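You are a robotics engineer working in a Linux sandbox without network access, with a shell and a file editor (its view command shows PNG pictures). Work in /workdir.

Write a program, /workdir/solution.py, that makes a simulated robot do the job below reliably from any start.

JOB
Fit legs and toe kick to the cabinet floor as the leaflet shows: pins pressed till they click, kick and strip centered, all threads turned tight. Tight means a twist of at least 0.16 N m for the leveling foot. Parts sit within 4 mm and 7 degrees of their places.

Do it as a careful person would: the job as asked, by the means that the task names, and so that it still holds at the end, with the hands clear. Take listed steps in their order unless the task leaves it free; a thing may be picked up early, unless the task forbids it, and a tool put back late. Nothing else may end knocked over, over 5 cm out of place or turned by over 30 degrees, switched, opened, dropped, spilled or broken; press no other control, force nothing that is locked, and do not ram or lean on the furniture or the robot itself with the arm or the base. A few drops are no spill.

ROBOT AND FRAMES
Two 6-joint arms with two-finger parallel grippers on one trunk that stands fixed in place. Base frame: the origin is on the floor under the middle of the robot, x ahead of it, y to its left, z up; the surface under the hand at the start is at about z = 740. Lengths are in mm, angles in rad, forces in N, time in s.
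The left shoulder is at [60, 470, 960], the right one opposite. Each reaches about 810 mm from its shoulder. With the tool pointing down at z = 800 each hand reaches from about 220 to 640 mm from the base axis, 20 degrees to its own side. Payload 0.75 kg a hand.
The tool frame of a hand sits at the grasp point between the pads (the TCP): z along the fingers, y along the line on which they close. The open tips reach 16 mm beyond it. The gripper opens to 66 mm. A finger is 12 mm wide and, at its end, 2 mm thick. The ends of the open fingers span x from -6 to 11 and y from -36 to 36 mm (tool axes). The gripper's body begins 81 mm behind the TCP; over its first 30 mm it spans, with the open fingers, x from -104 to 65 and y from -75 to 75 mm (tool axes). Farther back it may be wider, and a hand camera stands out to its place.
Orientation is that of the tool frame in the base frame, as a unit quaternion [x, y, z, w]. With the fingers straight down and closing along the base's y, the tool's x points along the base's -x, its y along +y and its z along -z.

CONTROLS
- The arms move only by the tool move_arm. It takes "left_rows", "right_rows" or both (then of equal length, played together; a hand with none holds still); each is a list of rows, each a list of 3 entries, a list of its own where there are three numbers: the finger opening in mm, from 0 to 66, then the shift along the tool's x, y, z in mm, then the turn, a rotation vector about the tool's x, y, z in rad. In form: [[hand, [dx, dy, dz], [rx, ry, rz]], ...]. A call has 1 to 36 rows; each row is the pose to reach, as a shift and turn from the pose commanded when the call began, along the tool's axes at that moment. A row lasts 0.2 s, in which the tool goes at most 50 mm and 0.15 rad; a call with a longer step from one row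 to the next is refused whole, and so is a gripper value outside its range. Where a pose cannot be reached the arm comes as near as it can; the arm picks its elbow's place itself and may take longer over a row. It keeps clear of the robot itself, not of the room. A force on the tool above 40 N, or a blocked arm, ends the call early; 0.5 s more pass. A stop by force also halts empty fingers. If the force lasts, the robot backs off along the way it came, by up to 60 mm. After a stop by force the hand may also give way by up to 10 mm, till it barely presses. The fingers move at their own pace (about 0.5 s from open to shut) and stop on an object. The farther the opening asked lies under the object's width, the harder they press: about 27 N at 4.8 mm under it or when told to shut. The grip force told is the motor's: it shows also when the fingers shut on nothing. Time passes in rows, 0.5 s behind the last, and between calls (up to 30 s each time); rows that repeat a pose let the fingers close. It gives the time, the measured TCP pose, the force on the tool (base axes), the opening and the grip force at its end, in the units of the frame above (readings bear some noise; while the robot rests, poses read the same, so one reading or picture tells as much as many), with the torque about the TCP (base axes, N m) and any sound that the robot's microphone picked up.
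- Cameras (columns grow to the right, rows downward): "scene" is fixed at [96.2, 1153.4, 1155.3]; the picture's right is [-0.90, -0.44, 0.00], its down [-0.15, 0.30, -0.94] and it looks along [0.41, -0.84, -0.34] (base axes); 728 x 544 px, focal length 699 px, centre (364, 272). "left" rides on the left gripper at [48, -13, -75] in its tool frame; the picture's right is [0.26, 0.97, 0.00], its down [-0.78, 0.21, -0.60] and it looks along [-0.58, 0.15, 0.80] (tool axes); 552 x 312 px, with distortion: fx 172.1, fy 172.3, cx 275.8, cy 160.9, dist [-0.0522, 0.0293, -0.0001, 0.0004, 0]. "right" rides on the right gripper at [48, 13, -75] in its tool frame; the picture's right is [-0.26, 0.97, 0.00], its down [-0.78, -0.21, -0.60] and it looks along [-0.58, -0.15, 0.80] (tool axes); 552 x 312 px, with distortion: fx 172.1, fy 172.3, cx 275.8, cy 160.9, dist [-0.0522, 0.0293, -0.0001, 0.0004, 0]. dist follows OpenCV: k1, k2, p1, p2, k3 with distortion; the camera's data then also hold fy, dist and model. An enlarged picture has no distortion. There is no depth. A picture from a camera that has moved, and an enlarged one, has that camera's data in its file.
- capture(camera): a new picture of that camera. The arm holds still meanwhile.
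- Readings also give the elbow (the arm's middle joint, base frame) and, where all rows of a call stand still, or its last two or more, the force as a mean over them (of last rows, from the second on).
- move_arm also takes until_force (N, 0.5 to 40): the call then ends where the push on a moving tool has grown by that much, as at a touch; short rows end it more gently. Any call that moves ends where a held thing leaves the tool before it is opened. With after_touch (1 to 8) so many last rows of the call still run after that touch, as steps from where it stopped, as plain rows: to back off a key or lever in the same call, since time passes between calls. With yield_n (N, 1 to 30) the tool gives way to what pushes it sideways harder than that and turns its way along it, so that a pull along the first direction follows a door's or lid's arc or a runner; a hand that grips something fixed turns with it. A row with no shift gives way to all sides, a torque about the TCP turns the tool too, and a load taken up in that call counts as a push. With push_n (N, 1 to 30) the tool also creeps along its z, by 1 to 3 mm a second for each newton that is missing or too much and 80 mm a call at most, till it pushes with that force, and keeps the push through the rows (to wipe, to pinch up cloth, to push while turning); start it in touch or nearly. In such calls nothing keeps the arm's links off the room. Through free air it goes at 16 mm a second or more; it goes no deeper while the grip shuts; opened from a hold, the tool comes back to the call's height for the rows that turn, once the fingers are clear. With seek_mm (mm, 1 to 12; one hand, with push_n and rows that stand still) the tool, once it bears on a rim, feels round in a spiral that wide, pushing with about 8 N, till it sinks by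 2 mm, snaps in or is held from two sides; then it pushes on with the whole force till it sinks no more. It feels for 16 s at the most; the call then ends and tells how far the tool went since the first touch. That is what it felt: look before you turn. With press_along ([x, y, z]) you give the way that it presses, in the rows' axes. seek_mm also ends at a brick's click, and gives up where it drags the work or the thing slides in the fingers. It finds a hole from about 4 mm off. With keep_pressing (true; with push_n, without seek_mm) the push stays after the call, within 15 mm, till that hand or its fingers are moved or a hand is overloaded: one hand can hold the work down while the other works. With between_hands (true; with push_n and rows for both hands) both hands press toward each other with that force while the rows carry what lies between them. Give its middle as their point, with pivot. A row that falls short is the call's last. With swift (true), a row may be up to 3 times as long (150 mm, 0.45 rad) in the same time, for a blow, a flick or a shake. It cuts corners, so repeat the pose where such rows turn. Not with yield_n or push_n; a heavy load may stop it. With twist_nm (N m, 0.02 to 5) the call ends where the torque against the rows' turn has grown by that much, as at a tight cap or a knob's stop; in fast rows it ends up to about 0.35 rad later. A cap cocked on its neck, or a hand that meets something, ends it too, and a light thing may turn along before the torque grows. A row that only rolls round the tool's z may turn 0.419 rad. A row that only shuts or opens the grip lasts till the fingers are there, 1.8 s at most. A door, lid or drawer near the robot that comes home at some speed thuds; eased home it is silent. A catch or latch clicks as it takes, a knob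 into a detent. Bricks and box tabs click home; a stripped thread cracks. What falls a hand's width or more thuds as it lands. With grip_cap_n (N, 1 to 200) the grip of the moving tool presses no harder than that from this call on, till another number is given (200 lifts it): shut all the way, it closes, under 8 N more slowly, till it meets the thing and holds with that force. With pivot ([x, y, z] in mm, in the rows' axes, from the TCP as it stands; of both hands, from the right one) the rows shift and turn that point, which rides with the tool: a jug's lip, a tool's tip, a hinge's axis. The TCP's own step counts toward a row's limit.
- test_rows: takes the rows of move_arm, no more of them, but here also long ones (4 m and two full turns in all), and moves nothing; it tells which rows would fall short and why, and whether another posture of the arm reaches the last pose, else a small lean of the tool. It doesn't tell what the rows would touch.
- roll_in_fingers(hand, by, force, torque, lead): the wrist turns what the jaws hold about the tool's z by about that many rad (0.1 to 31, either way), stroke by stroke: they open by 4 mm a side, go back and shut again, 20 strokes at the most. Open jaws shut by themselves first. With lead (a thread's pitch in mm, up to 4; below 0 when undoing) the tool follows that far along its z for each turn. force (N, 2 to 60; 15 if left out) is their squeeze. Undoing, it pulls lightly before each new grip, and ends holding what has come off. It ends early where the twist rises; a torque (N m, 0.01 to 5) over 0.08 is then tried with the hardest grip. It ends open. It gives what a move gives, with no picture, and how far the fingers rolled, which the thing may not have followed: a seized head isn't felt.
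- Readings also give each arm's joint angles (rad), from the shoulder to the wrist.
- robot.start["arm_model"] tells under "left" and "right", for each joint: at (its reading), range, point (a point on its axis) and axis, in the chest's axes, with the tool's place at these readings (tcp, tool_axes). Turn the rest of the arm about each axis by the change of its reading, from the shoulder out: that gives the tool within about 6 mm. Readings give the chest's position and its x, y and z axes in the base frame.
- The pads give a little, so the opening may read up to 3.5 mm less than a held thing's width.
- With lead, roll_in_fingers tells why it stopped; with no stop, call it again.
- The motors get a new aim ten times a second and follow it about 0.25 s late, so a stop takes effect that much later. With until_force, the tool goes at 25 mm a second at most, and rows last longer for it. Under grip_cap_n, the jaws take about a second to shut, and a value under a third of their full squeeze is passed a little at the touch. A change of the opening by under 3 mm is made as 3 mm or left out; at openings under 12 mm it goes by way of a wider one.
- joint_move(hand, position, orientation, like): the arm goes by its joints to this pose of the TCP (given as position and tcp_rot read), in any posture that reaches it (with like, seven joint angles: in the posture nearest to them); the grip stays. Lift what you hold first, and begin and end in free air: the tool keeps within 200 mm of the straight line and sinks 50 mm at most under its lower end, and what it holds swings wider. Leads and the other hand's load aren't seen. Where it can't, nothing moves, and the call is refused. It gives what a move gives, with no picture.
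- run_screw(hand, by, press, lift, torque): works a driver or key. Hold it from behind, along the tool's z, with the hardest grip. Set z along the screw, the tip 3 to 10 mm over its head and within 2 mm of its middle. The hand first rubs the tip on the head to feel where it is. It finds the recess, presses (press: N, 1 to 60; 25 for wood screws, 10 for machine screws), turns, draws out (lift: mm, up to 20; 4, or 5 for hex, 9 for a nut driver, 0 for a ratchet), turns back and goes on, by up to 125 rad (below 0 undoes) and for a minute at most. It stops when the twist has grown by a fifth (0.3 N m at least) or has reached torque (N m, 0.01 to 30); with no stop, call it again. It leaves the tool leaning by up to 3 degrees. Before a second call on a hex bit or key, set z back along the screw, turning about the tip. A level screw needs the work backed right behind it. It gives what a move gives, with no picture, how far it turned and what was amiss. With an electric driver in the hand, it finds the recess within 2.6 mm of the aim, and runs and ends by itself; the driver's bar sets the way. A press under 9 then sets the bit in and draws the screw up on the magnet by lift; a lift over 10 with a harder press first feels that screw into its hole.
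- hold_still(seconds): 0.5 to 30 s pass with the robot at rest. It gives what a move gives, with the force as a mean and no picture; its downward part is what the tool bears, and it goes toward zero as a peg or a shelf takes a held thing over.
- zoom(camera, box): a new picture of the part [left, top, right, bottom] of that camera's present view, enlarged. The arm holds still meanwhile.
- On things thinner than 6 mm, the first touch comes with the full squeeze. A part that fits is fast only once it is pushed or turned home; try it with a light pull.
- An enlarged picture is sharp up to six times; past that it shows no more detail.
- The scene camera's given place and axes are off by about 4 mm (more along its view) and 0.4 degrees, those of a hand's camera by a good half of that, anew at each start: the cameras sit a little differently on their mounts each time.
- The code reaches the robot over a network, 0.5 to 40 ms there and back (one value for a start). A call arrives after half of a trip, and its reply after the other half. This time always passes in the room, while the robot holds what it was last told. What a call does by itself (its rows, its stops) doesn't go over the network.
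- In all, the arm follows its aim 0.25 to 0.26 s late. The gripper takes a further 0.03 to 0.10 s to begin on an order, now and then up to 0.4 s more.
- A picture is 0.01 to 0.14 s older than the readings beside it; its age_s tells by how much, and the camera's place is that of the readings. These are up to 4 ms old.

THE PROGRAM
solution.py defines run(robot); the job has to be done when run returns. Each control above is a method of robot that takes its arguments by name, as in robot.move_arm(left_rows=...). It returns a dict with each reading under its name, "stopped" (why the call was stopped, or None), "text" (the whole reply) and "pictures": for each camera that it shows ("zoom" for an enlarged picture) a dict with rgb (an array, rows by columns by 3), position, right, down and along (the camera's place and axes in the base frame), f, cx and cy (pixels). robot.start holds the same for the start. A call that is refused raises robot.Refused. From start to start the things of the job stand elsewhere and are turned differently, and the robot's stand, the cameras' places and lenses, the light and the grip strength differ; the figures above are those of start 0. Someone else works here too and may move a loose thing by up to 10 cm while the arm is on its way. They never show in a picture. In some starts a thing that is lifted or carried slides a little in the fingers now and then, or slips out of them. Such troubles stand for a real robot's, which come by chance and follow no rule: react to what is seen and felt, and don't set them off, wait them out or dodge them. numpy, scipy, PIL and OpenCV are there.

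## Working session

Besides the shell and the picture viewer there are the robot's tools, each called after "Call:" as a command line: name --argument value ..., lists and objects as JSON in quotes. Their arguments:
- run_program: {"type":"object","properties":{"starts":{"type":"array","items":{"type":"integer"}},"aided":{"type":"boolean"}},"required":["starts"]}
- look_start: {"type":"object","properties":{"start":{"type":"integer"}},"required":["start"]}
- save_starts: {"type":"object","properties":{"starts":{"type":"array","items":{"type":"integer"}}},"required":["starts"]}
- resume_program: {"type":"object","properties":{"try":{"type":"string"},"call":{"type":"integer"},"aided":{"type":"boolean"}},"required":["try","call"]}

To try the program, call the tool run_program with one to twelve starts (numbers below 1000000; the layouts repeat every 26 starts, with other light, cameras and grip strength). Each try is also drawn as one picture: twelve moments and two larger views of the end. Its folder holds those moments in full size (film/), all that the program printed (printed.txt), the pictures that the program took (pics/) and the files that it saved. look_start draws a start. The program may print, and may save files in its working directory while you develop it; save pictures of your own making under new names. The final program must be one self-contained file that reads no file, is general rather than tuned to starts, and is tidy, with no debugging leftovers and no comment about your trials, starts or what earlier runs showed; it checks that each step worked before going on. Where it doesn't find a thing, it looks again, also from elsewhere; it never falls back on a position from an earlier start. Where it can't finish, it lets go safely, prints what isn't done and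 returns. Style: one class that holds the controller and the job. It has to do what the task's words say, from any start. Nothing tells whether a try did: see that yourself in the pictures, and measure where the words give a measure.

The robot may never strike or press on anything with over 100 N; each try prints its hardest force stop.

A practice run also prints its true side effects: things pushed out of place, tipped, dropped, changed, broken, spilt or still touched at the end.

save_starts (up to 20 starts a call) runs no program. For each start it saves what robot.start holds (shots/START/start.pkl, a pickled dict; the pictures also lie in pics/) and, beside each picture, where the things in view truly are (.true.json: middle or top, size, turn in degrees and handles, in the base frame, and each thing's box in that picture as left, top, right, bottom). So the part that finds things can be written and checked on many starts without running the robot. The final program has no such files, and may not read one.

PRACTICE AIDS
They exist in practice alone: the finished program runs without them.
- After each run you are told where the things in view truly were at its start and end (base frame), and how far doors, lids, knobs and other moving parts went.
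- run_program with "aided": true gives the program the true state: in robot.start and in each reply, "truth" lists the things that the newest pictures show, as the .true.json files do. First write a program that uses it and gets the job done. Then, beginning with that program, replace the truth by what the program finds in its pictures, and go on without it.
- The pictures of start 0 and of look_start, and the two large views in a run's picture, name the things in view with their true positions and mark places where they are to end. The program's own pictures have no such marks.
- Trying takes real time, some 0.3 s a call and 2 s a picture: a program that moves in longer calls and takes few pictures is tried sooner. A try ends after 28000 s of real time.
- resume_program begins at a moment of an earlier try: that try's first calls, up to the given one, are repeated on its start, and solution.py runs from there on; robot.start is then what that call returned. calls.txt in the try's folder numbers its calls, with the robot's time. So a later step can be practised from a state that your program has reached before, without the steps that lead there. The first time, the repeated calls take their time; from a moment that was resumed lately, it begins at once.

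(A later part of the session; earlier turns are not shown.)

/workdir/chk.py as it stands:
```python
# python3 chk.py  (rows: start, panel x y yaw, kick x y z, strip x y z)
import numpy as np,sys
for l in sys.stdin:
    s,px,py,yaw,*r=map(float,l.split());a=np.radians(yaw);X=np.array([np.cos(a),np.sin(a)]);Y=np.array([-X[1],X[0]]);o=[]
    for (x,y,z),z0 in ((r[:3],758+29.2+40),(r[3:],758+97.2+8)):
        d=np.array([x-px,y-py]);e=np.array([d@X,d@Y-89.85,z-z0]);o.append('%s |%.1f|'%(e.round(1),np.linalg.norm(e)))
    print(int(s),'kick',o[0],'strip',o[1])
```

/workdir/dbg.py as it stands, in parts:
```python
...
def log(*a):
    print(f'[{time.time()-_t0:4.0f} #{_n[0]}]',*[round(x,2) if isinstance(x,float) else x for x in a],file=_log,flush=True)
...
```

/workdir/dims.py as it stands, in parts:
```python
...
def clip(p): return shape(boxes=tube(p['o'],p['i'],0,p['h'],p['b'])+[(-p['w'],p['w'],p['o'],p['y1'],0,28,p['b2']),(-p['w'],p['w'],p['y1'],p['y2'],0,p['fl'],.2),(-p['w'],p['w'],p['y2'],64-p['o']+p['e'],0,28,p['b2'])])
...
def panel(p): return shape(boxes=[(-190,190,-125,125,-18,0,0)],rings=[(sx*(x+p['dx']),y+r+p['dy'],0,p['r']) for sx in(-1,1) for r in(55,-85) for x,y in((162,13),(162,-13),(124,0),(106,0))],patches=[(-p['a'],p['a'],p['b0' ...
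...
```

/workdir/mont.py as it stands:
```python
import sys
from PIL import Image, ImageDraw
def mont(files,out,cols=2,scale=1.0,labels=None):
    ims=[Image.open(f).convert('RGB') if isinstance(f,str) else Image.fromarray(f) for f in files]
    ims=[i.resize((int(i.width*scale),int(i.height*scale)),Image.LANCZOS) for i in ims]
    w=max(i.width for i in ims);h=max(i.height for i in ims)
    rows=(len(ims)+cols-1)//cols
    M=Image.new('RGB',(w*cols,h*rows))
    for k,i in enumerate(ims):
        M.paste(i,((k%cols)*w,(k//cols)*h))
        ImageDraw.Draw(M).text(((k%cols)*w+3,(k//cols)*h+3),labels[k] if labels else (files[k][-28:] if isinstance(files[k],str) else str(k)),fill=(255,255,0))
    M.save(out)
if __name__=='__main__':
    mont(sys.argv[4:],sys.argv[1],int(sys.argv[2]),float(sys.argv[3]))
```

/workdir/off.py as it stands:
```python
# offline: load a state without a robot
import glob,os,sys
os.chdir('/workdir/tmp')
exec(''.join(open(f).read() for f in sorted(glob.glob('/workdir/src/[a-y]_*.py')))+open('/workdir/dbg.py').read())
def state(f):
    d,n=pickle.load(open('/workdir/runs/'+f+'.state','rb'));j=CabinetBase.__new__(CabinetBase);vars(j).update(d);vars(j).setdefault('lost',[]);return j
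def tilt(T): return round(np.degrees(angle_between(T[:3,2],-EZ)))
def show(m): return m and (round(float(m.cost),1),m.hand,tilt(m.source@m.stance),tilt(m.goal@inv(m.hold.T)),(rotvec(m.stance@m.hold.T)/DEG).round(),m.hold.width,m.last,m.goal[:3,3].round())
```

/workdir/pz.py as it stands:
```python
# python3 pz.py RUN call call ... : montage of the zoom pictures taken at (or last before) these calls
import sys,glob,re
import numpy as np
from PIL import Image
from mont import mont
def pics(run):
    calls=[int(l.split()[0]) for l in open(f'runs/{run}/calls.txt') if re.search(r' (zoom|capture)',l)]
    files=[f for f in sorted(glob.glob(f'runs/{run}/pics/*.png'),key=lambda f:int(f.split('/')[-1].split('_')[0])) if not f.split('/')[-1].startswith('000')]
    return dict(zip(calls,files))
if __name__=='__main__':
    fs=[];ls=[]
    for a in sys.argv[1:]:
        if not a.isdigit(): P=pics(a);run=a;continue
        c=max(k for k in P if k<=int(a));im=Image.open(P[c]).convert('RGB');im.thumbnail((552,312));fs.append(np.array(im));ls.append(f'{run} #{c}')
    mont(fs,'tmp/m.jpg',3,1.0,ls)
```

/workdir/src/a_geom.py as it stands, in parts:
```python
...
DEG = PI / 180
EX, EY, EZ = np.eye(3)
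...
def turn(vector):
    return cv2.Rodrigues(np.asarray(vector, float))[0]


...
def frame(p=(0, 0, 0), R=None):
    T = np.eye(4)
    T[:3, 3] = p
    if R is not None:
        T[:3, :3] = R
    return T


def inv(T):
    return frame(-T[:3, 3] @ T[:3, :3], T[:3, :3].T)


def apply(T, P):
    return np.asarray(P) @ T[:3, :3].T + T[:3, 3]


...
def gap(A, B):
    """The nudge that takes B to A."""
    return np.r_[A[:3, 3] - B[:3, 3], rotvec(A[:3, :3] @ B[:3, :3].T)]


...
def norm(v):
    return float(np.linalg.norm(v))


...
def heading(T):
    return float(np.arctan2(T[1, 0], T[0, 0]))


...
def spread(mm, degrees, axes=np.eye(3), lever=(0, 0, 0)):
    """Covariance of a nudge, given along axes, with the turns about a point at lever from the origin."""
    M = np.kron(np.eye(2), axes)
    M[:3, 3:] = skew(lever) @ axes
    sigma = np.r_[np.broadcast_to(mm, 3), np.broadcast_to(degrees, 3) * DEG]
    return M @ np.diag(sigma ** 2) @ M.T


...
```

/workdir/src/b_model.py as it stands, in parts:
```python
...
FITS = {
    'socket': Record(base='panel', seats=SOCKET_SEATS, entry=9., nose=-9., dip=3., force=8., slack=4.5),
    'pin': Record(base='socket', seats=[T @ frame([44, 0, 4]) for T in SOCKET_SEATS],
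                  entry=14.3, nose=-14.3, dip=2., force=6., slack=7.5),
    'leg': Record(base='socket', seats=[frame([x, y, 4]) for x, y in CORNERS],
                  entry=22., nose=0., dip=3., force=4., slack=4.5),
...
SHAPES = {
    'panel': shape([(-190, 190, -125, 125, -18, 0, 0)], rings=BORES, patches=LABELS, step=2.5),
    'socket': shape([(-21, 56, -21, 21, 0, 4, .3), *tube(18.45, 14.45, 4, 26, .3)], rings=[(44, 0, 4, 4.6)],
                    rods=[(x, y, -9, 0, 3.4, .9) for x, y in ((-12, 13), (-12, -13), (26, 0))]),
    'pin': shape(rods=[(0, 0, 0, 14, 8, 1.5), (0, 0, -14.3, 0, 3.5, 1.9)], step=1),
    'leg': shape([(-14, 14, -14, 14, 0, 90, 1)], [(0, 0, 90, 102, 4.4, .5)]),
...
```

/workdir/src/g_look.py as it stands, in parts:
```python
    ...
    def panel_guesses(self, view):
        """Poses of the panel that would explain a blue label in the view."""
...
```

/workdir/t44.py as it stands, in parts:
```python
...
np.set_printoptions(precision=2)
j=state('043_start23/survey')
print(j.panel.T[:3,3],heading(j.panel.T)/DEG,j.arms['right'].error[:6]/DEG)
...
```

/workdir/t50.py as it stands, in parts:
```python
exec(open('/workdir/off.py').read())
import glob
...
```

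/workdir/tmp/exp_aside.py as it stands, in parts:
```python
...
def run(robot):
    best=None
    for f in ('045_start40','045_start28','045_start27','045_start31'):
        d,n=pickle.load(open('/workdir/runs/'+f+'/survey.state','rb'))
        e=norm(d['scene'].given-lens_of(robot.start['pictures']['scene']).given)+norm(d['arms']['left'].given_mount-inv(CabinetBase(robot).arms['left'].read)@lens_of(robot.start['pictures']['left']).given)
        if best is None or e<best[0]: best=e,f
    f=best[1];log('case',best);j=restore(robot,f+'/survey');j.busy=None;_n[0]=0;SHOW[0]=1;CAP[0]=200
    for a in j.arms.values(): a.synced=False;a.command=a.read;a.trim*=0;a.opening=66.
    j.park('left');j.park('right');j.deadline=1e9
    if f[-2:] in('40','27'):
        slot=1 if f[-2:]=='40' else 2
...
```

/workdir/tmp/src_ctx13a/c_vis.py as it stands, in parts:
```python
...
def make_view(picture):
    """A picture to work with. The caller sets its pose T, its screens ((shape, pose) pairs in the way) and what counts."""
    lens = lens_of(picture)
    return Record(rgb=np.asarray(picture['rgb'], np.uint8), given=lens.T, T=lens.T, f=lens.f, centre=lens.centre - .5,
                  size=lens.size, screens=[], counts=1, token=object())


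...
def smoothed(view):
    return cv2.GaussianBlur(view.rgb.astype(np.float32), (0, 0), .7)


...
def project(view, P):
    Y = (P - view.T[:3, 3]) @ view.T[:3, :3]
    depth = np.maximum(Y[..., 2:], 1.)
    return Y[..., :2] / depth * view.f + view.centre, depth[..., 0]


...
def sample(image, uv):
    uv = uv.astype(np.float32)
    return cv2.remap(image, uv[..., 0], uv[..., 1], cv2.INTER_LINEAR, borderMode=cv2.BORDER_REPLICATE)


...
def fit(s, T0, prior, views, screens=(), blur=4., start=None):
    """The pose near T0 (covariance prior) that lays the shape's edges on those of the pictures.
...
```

```bash
cd /workdir; python3 chk.py <<'E'
69 412 79 -94 502 76 826 504 71 862
66 418 80 -87 508 87 826 509 84 862
E
grep -E "send|TEXT" runs/050_start101/log.txt | grep -A1 TEXT | cut -c1-170; grep -h "BAR" runs/045_start*/log.txt runs/043_start*/log.txt | cut -c1-100 | head -70 | awk '{$1="";print}' | paste - - 
```

```text
69 kick [-3.3  0.1 -1.2] |3.5| strip [ 1.6  2.5 -1.2] |3.2|
66 kick [-2.3  0.4 -1.2] |2.6| strip [ 0.8  1.2 -1.2] |1.9|
[ 688 #133] TEXT move_arm heard: snap
[1077 #219]     send follow 6 True dt 1.9 w 60.2 grip 0.0 tcp [ 1.  -0.4 83.5] read-cmd [ -2.1  -1.  -10.9  -0.8   0.7  -0.1] q2 0.7 F [-2.9 -3.  -0.2] tw 0.01
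--
[1393 #265] TEXT move_arm stopped in row 10 (right hand): the torque grew by the amount asked; the commanded pose is now the measured one
[1393 #265]     send follow 10 False dt 3.5 w 42.2 grip 19.0 tcp [ 1.2  0.9 19.9] read-cmd [ -0.1  -2.  -12.6  -1.8   0.9   5.8] q2 0.68 F [11.2 11.9  4.1] tw -0.0
--
[1477 #282] TEXT move_arm stopped in row 10 (right hand): the torque grew by the amount asked; the commanded pose is now the measured one
[1477 #282]     send follow 10 False dt 2.7 w 42.5 grip 18.3 tcp [ 1.   0.5 20.7] read-cmd [ -1.4  -1.8 -10.1  -1.7   0.9   5.6] q2 0.68 F [ 9.3 11.9  5.6] tw 0.04
--
[1556 #300] TEXT move_arm stopped in row 10 (right hand): the torque grew by the amount asked; the commanded pose is now the measured one
[1556 #300]     send follow 10 False dt 2.5 w 42.8 grip 19.2 tcp [ 2.5  1.1 20.7] read-cmd [ -0.1  -1.4 -10.   -1.4   0.8  14.3] q2 0.74 F [11.3 12.   4.5] tw -0.03
--
[1638 #317] TEXT move_arm stopped in row 9 (right hand): the torque grew by the amount asked; the commanded pose is now the measured one
[1638 #317]     send follow 10 False dt 3.4 w 42.2 grip 18.6 tcp [ 0.1  1.  20.1] read-cmd [ -1.7  -1.8 -10.1  -1.4   0.5  23.9] q2 0.81 F [ 8.5 10.   4.7] tw -0.0
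--
[1717 #334] TEXT move_arm stopped in row 8 (right hand): the torque grew by the amount asked; the commanded pose is now the measured one
[1717 #334]     send follow 10 False dt 2.4 w 41.2 grip 19.4 tcp [-0.6  1.3 16.6] read-cmd [ -1.9  -2.2 -13.5  -1.1   0.9  37.9] q2 0.86 F [5.4 7.9 2.5] tw 0.01
--
[1799 #353] TEXT move_arm stopped in row 6 (right hand): the torque grew by the amount asked; the commanded pose is now the measured one
[1799 #353]     send follow 10 False dt 1.8 w 41.0 grip 19.5 tcp [-1.1  0.1 16.1] read-cmd [ -2.4  -2.3 -13.2  -0.2   0.8  57.9] q2 0.87 F [-0.4 -0.4  0. ] tw 0.01
--
[1863 #370] TEXT move_arm stopped in row 4 (right hand): the torque grew by the amount asked; the commanded pose is now the measured one
[1863 #370]     send follow 10 False dt 1.6 w 42.2 grip 18.9 tcp [-1.3  0.6 20.5] read-cmd [-2.2 -1.7 -8.9 -0.1 -0.1 76.4] q2 0.83 F [-6.1 -5.7 -2. ] tw 0.01
 #875] BAR True [ 0.8 0.3 -1. -2.2 0. 0. ]	 #898] BAR True [-0.5 3.5 -2.5 -2.2 0. -0. ]
 #913] BAR True [ 1.1 2.9 -0.9 -0.7 -0. 0.1]	 #927] BAR True [ 0.6 2.4 -1.3 -1.2 -0. 0. ]
 #971] BAR True [ 0.7 0.2 -1.3 -2.9 0. 0. ]	 #998] BAR True [-1. 7.1 -2.2 -3.2 0. 0.1]
 #1015] BAR True [-0.7 2.1 -0.8 -0.6 -0. 0.1]	 #864] BAR True [ 0.8 0.3 -1.2 -2.3 0. -0. ]
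 #889] BAR True [-1.7 6.1 -0.4 -2.5 0. 0.2]	 #905] BAR True [ 1. 1.9 -0.8 -0.8 -0. 0.1]
 #866] BAR True [ 0.4 -0.2 -1.4 -3.2 0. -0.1]	 #891] BAR True [-2.9 6.1 -2.6 -4. 0. -0.1]
 #906] BAR True [ 1.2 2.3 -0.8 -1.1 -0. 0. ]	 #815] BAR True [-2.3 0.3 0.6 -3.1 -0. 0.1]
 #829] BAR True [-0.3 -0. -0.6 -4.2 -0. 0.1]	 #854] BAR True [-2.7 5.9 -2.5 -3.1 -0. 0.1]
 #868] BAR True [ 0.4 2. -1.2 -0.2 -0. 0.1]	 #930] BAR True [-1.4 -0.3 0.2 -2.5 -0.1 0.2]
 #945] BAR True [-0.7 -1.1 -0.3 -2.5 -0. 0. ]	 #1031] BAR True [ 0.2 5.7 -1.6 -5. -0. -0. ]
 #1045] BAR True [ 0.5 2.3 -1.1 -1.1 -0. -0. ]	 #824] BAR True [ 0.8 0.8 -1.3 -3.6 0. 0. ]
 #851] BAR True [-1.1 6.5 -2.4 -2.9 0. 0.1]	 #865] BAR True [-0.3 2. -1.1 -0.3 -0. -0. ]
 #850] BAR True [ 6.4 0.1 -0.3 -2.6 -0. 0. ]	 #863] BAR True [-1.1 0.1 0. -2.4 -0.1 0.1]
 #902] BAR True [-1.5 5.4 -0.6 -2.2 -0. 0.1]	 #916] BAR True [-1.2 1.7 -0.9 -0.5 -0. 0.1]
 #875] BAR True [ 2.1 0.3 -0.3 -4.4 -0. 0.1]	 #888] BAR True [ 0.1 -0.2 -1. -4.7 0. 0. ]
 #912] BAR True [-0.6 7.2 -2.5 -5.1 0. 0.1]	 #927] BAR True [ 0.4 6.4 0.2 12.1 -0. 0. ]
 #941] BAR True [ 3.3 2.4 -0.9 -1.4 -0. 0.1]	 #956] BAR True [-0.3 2. -1.1 -1.5 -0. 0.1]
 #901] BAR True [ 0.3 0.9 -1.1 -4.2 0. -0. ]	 #926] BAR True [-0.6 5.8 -2.8 -3.9 0. 0. ]
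 #941] BAR True [-1.1 2.4 -0.5 -0.6 -0. 0.1]	 #914] BAR True [ 0.6 -0.3 -1.3 -2.4 0.1 -0.2]
 #938] BAR True [-0.7 4.5 -2.3 -2. 0.1 -0.2]	 #955] BAR True [ 0.4 2. -1.4 -0.7 -0. 0. ]
 #799] BAR True [-1.3 0.1 0.2 -2.2 -0. 0.1]	 #812] BAR True [-0.6 -1.3 -0.4 -2.4 -0. 0. ]
 #836] BAR True [-1.6 4.5 1.2 -5.9 0. -0.1]	 #851] BAR True [-1. 2.2 -0.5 -1.3 -0. 0.1]
 #841] BAR True [ 2.5 -1.4 -0.3 -2.8 -0. 0. ]	 #853] BAR True [-1.6 -0.6 0.8 -4.1 -0. -0. ]
 #878] BAR True [-0.9 5.8 -0.6 -3.8 -0. 0. ]	 #893] BAR True [-1.2 2.8 -0.5 -1.5 -0. 0. ]
 #870] BAR True [ 0.2 -0.8 -1. -2. 0. -0. ]	 #897] BAR True [-0.2 3.7 -2.3 -3. -0. 0.2]
 #914] BAR True [ 0.5 2.9 -1.3 -1.9 -0. 0. ]	 #927] BAR True [-0.8 2.2 -0.7 -1.5 -0. 0. ]
 #807] BAR True [-0.7 -0. -0.2 -3. -0. 0.1]	 #831] BAR True [-1.5 5.4 -0.9 -2.6 0. 0. ]
 #845] BAR True [-0.4 2.3 -1.1 -1.2 -0. 0. ]	 #842] BAR True [-1.5 -0.6 0.6 -2.5 -0.1 0.2]
 #854] BAR True [ 0.3 -0.6 -1.2 -3.1 0. 0. ]	 #878] BAR True [ 0.5 6.1 -2.9 -4.7 0. -0. ]
 #893] BAR True [-1. 2.4 -0.5 -1. 0. 0. ]	 #840] BAR True [ 0. -0.7 -1. -2.5 0. 0. ]
 #876] BAR True [-0.7 5.6 -1.1 -5.1 0. -0. ]	 #893] BAR True [-0.2 2.1 -1.1 -1.4 -0. -0.2]
 #839] BAR True [ 5.4 -1.4 -0.4 -2.2 -0. 0.1]	 #850] BAR True [-0.2 0.1 -0.7 -4.1 -0. 0.1]
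 #874] BAR True [-0.7 5.8 -2.4 -2.9 -0. 0.1]	 #888] BAR True [ 0.5 5. -0.9 -1.4 -0. 0. ]
 #903] BAR True [ 0.2 1.5 -1.2 -0.3 -0. 0. ]	
```

```bash
cd /workdir; python3 - <<'E'
from pz import pics
for r in ('047_start69','047_start66'):
    P=pics(r);print(r,sorted(P)[-16:])
E
python3 pz.py 047_start69 $(python3 -c "
from pz import pics
print(*sorted(pics('047_start69'))[-12:])")
```

```text
047_start69 [809, 818, 853, 867, 872, 881, 886, 889, 906, 920, 923, 929, 932, 946, 962, 979]
047_start66 [866, 875, 881, 885, 894, 900, 903, 917, 929, 932, 936, 939, 952, 968, 984, 1000]
```

View /workdir/tmp/m.jpg

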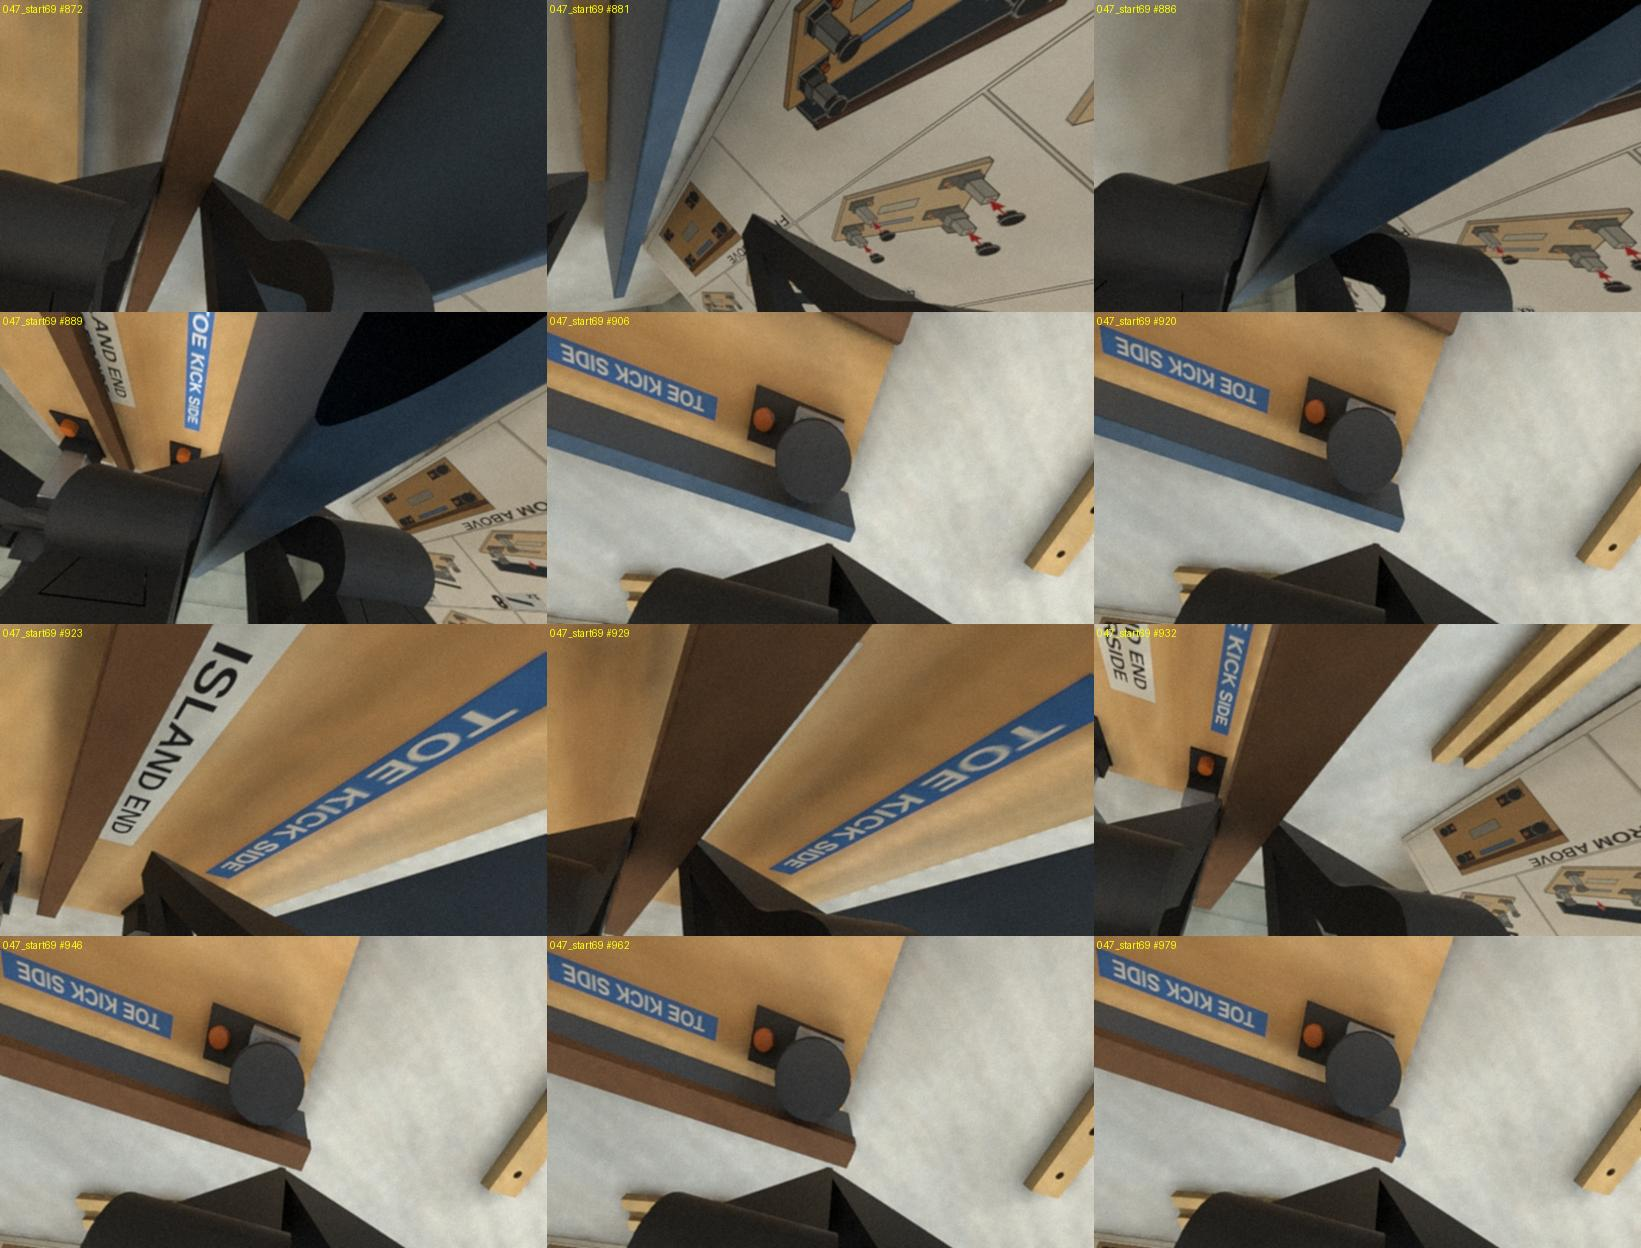

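```bash
cd /workdir; cat > t51.py <<'E'
import json,re,sys,glob
from pz import pics
runs=[r.split('/')[1] for r in sorted(glob.glob('runs/04[357]_start*'))][int(sys.argv[1])::2]
PICS={r:{c:'/workdir/'+f for c,f in pics(r).items()} for r in runs}
exec(open('/workdir/off.py').read())
def load(r,c):
    f=PICS[r][c];d=json.load(open(f.replace('.png','.json')));d['rgb']=cv2.imread(f)[...,::-1];v=make_view(d);v.n=c;return v
j=state('045_start40/survey')
def face_end(view,T,z):
    x=np.arange(178,205,.25);lines=np.array([np.c_[-x,0*x-6,0*x+z+k] for k in(-2,0,2)])
    c=np.log(sample(smoothed(view),project(view,apply(T,lines))[0]).mean(0)+8).mean(1)
    a,b=np.exp(c[:8]).mean(),np.exp(c[-8:]).mean()
    return x[0]+.25*np.clip((b-np.exp(c))/(b-a),0,1).sum()+.5
for r in runs:
    cs=sorted(PICS[r])[-9:];last=load(r,cs[-1]);out=[]
    for c in cs:
        v=load(r,c)
        if norm(gap(v.T,last.T)[:3])>15 or abs(v.f-last.f)>1: continue
        best=Record(score=0,seen=0)
        parts=lambda T:[(SHAPES[k],T@FITS[k].seats[s]) for k in('socket','leg','clip','foot','kick','strip') for s in range(len(FITS[k].seats))]
        for n in (r,'043_start23','045_start40'):
            try: P0=state(n+'/survey').panel.T
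            except Exception: continue
            for g in list(j.panel_guesses(v))+[P0]:
                if abs(np.sin(heading(g))+1)<.1:
                    f=fit(SHAPES['panel'],g,spread(30,5),[v],parts(g),14);f=fit(SHAPES['panel'],f.T,spread(10,3),[v],parts(f.T),4)
                    if f.score*f.seen>best.score*best.seen: best=f
        if best.score<.5: out.append('#%d nopanel'%c);continue
        Tp=best.T;K=Tp@FITS['kick'].seats[0]
        scr=[p for p in parts(Tp) if p[0] not in(SHAPES['kick'],SHAPES['strip'])]
        k=fit(SHAPES['kick'],K@frame(R=turn(-EX*2*DEG)),spread([3,1.5,1],[2,.15,.3],Tp[:3,:3]),[v],scr+[(SHAPES['strip'],Tp@FITS['strip'].seats[0]@frame([0,y,0])) for y in(0,5)],5)
        out.append('#%d %.1f/%.1f'%(c,(inv(K)@k.T)[0,3],190-face_end(v,K@frame([0,(inv(K)@k.T)[1,3],(inv(K)@k.T)[2,3]],(inv(K)@k.T)[:3,:3]),50)))
    print(r,*out,flush=True)
E
(python3 t51.py 0 > tmp/la0.txt 2>&1 &  python3 t51.py 1 > tmp/la1.txt 2>&1; wait); cat tmp/la?.txt | sort
```

```text
043_start23 #901 1.2/0.5 #926 1.5/0.6 #941 0.9/0.1
043_start24 #914 0.5/-0.3 #938 0.4/1.9 #955 -0.1/-1.5
043_start25 #919 -0.0/-3.3 #923 0.0/-1.2 #927 -0.0/1.3 #931 -0.0/-0.2 #935 -0.0/5.9
043_start26 #799 -1.2/-9.9 #812 -3.3/-2.8 #836 -0.1/-0.2 #851 nopanel
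043_start29 #841 0.0/2.7 #853 0.1/5.0 #878 -0.2/-0.0 #893 0.0/2.2
043_start30 #870 0.7/-0.2 #897 0.3/0.0 #914 -0.2/-0.9 #927 -1.1/-3.0
043_start33 #807 -0.4/-1.3 #831 -0.4/-0.6 #845 0.0/7.5
043_start35 #842 -1.1/-1.4 #854 0.0/3.1 #878 1.4/0.8 #893 1.1/2.6
043_start36 #840 1.8/2.5 #876 0.0/2.8 #893 -0.0/-0.7
043_start41 #839 4.1/2.7 #850 -0.5/-0.9 #874 -0.0/4.3 #888 -0.4/-1.1 #903 3.3/-5.3
045_start27 #875 1.5/0.7 #898 0.4/-3.0 #913 nopanel #927 nopanel
045_start28 #971 0.0/6.3 #998 0.0/4.4 #1015 1.3/2.4
045_start31 #864 0.1/2.6 #889 0.0/-0.2 #905 -0.0/-0.6
045_start32 #866 0.0/6.1 #891 0.0/8.7 #906 0.7/0.6
045_start40 #692 0.1/-4.9
045_start42 #815 -2.0/-1.8 #829 0.0/6.7 #854 0.0/7.0 #868 -0.1/-0.6
045_start45 #1031 0.7/3.5 #1045 -0.0/-0.1
045_start46 #824 1.4/1.0 #851 0.8/0.6 #865 0.2/5.5
045_start47 #850 -0.9/4.4 #863 0.0/5.0 #902 -1.9/-2.1 #916 0.0/6.0
045_start51 #875 2.8/1.9 #888 0.6/-0.2 #912 0.0/7.3 #927 0.3/-3.9 #941 0.3/-7.0 #956 0.0/5.3
047_start34 #823 -3.9/-4.3 #834 0.0/4.7 #868 2.5/1.6 #882 nopanel
047_start37 #899 3.3/3.1 #910 0.0/8.4 #934 0.0/3.5 #950 0.0/-4.9
047_start38 #887 -6.1/-6.9 #901 -4.3/-4.7 #925 2.0/1.4 #939 1.2/0.1 #956 1.1/0.4
047_start39 #699 nopanel
047_start48 #852 0.1/-0.1 #877 0.1/-0.2 #892 -0.7/-1.1
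047_start49 #956 nopanel
047_start50 #818 2.6/2.6 #832 0.5/0.5 #856 1.1/5.5 #872 0.5/4.8
047_start66 #917 3.5/2.1 #929 -1.1/-1.4 #952 0.0/-2.6 #968 -2.3/-3.1 #984 -1.8/-2.3 #1000 -2.1/-2.6
047_start69 #906 0.2/5.7 #920 0.0/4.0 #946 0.0/2.4 #962 0.0/9.5 #979 -2.9/-3.1
047_start70 #631 0.0/5.6 #651 0.0/3.7 #670 -0.0/2.2 #689 -1.9/4.3
```

```bash
cd /workdir && ls src && grep -n -B4 -A4 "STROKE_STEPS =" src/*.py && wc -l src/*.py && cat build.sh
```

```text
a_geom.py
b_model.py
c_vis.py
d_find.py
e_grasp.py
f_arm.py
g_look.py
h_plan.py
i_pick.py
j_place.py
k_screw.py
l_job.py
z_run.py
src/f_arm.py-9-}
src/f_arm.py-10-# The grip (N) that a foot is turned with, the twist (N m) that counts as tight, the time (s) that one part may take.
src/f_arm.py-11-CLUTCH, TIGHT, PATIENCE = 19., .3, 700.
src/f_arm.py-12-# How far each joint may move (rad) while a stroke turns a foot by ten degrees.
src/f_arm.py:13:STROKE_STEPS = np.array([.1, .07, .12, .3, .12, .35])
src/f_arm.py-14-LEANING_PACE = 1.7
src/f_arm.py-15-Trouble = RuntimeError
src/f_arm.py-16-
src/f_arm.py-17-
   202 src/a_geom.py
   167 src/b_model.py
   188 src/c_vis.py
   361 src/d_find.py
   104 src/e_grasp.py
   224 src/f_arm.py
   274 src/g_look.py
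   136 src/h_plan.py
   176 src/i_pick.py
   312 src/j_place.py
    94 src/k_screw.py
   147 src/l_job.py
     4 src/z_run.py
  2389 total
#!/bin/bash
# usage: build.sh [experiment file]   (no argument: the final program)
cd /workdir
if [ -n "$1" ]; then cat src/[a-y]_*.py dbg.py explib.py $1 > solution.py; else cat src/[a-z]_*.py > solution.py; fi
python3 -m py_compile solution.py && rm -rf __pycache__/solution*
```

```bash
cd /workdir && cat src/l_job.py
```

```text
    # ------------------------------------------------------------ the job

    def bring(self, kind, place, rise, onward=None):
        """Get a part of a kind into a hand with a hold that suits a place in the panel's frame; returns that hand."""
        for _ in range(7):
            choice = self.loose(kind)
            choice, goals = [self.busy] if self.busy else choice, twins(kind, self.panel.T @ place)
            moves = [self.plan(thing, goals, rise, False, onward) for thing in choice]
            if min(move.cost if move else np.inf for move in moves) > (11 if kind == 'pin' else 3):
                moves = [self.plan(thing, goals, rise, True, onward) for thing in choice]
            if not any(moves):
                self.make_room(choice[0])
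                continue
            move = min(filter(None, moves), key=lambda move: move.cost)
            self.busy = move.thing
            if self.pick(move):
                if move.last:
                    self.arms[move.hand].held.T = self.arms[move.hand].held.T @ inv(goals[move.way]) @ goals[0]
                    return move.hand
                self.put_down(move.hand, move.goal)
            if self.clock > self.deadline:
                break
        raise Trouble('the %s could not be taken' % kind)

    def make_room(self, thing):
        """Stand the loose kick on a free place if it is near a part that no hand can take; or else look at the part anew."""
        def apart(T):
            return distance(SHAPES['kick'], apply(inv(T), [middle_of(thing)]))[0] > 150

        for kick in self.things:
            if kick.kind == 'kick' and kick is not thing and not kick.fitted and not apart(kick.T):
                goals = [twin for T in filter(apart, self.bar_places(kick)) for twin in twins('kick', T)]
                move = goals and self.plan(kick, goals, 60, False)
                if move:
                    return self.pick(move) and self.put_down(move.hand, move.goal)
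        self.doubt(thing)
        raise Trouble('no hand can bring a %s to its place' % thing.kind)

    def stage_strip(self):
        """Lay the strip ready on the panel if the fitted kick would keep the hand from taking it."""
        strip, lane, things = self.loose('strip')[0], self.panel.T @ LANES['strip'], self.things
        self.things = [thing for thing in things if thing.kind != 'kick'] + [
            Record(kind='kick', T=self.panel.T @ FITS['kick'].seats[0] @ frame(R=turn(-EX * a))) for a in (0, .11)]
        goals = twins('strip', self.panel.T @ FITS['strip'].seats[0] @ hooked('strip', 1, 1, FITS['strip'].entry))
        move = self.plan(strip, goals, 35, False)
        self.things, self.busy = things, strip
        staging = self.plan(strip, twins('strip', lane), 130, move is None)
        if staging and (move is None or move.cost > staging.cost + 4):
            self.put_down(self.bring('strip', LANES['strip'], 130), lane)
        self.busy = None

    def insert(self, kind, slot):
        """Put a part of a kind into its place; returns its seat as measured."""
        way, place = FITS[kind], FITS[kind].seats[slot]
        base = self.fitted.get((way.base, slot), self.panel)
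        if kind == 'strip':
            place = inv(self.panel.T) @ self.fitted['kick', 0].T @ inv(FITS['kick'].seats[0]) @ place
            place[0, 3] = 0
        if kind in BARS:
            start = place @ hooked(kind, 1, 1, way.entry)
            hand = self.bring(kind, start, 35, self.panel.T @ place @ inv(self.panel.T @ start) if kind == 'kick' else None)
            seat = self.hook(hand, base, place, way)
        else:
            hand = self.bring(kind, place, way.entry + 30)
            self.busy.clicks = self.clicks
            seat = self.enter(hand, base, place, way)
            if kind == 'pin' and self.clicks == self.busy.clicks:
                home = moved(self.tool(hand), -EZ * (self.carried(hand) - seat)[2, 3])
                self.push(hand, home, apply(seat, 7 * EZ), (13, 19))
        self.release(hand, 14 if kind == 'foot' else 10)
        self.busy.T = self.panel.T @ place @ frame(EZ * THREAD_TRAVEL * (kind == 'foot'))
        if kind in ('socket', 'leg', 'clip'):
            self.confirm(hand, self.busy, seat)
        self.withdraw(hand)
        return seat

    def finish(self, kind, seat):
        """Click, tighten or centre the part that was just put in; tells whether it was there."""
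        if kind == 'pin':
            return self.clicks > self.busy.clicks or self.press(self.busy, seat)
        if kind == 'foot':
            return self.tighten(self.busy, seat)
        return kind not in BARS or self.centre(self.busy)

    def complete(self, kind, slot):
        """Fit one part, starting over where something goes wrong."""
        self.busy, seat, last = None, None, Trouble('a %s does not stay in its place' % kind)
        self.deadline = self.clock + PATIENCE
        for attempt in range(8):
            try:
                if attempt:
                    self.recover()
                if kind == 'kick' and not (self.busy and self.busy.kind == kind):
                    self.stage_strip()
                if seat is None:
                    seat = self.insert(kind, slot)
                if self.finish(kind, seat):
                    self.fitted[kind, slot], self.busy.fitted = self.busy, True
                    if kind not in BARS:
                        self.busy.T = self.panel.T @ FITS[kind].seats[slot]
                    return
                seat = None
            except self.mishaps as trouble:
                last = trouble
                print('Trouble with %s %d: %s.' % (kind, slot + 1, trouble))
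            if self.clock > self.deadline:
                break
        raise last

    def recover(self):
        """Get both hands empty and into free air. A part whose lie in the fingers is in doubt may hang lower."""
        for hand, arm in self.arms.items():
            held = arm.held
            if held and arm.width < 3:
                arm.held = None
                held.thing.T = self.tool(hand) @ held.T
                self.forget(held.thing)
            elif held and not (held.score and self.grips(hand)):
                held.T, held.score = inv(self.tool(hand)) @ moved(self.carried(hand), -30 * EZ), 0.
            elif not held and arm.opening == 0 and arm.width > 3:
                self.set_fingers(hand, arm.width + 12)
            self.withdraw(hand)
            if arm.held:
                self.lay_aside(hand)

    def work(self):
        """Do the leaflet's steps in their order."""
        steps = [(kind, slot) for kind, way in FITS.items() for slot in range(len(way.seats))]
        try:
            try:
                self.survey()
            except self.mishaps:
                self.recover()
                self.survey()
            while steps:
                self.complete(*steps[0])
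                steps.pop(0)
            print('All parts are fitted.')
        except self.mishaps as trouble:
            print('Stopped because %s. Not done: %s.' % (trouble, ', '.join('%s %d' % (k, n + 1) for k, n in steps)))
        for hand in SIDE:
            try:
                self.recover()
                self.park(hand)
            except self.mishaps as trouble:
                print('The %s hand stays where it is: %s.' % (hand, trouble))
```

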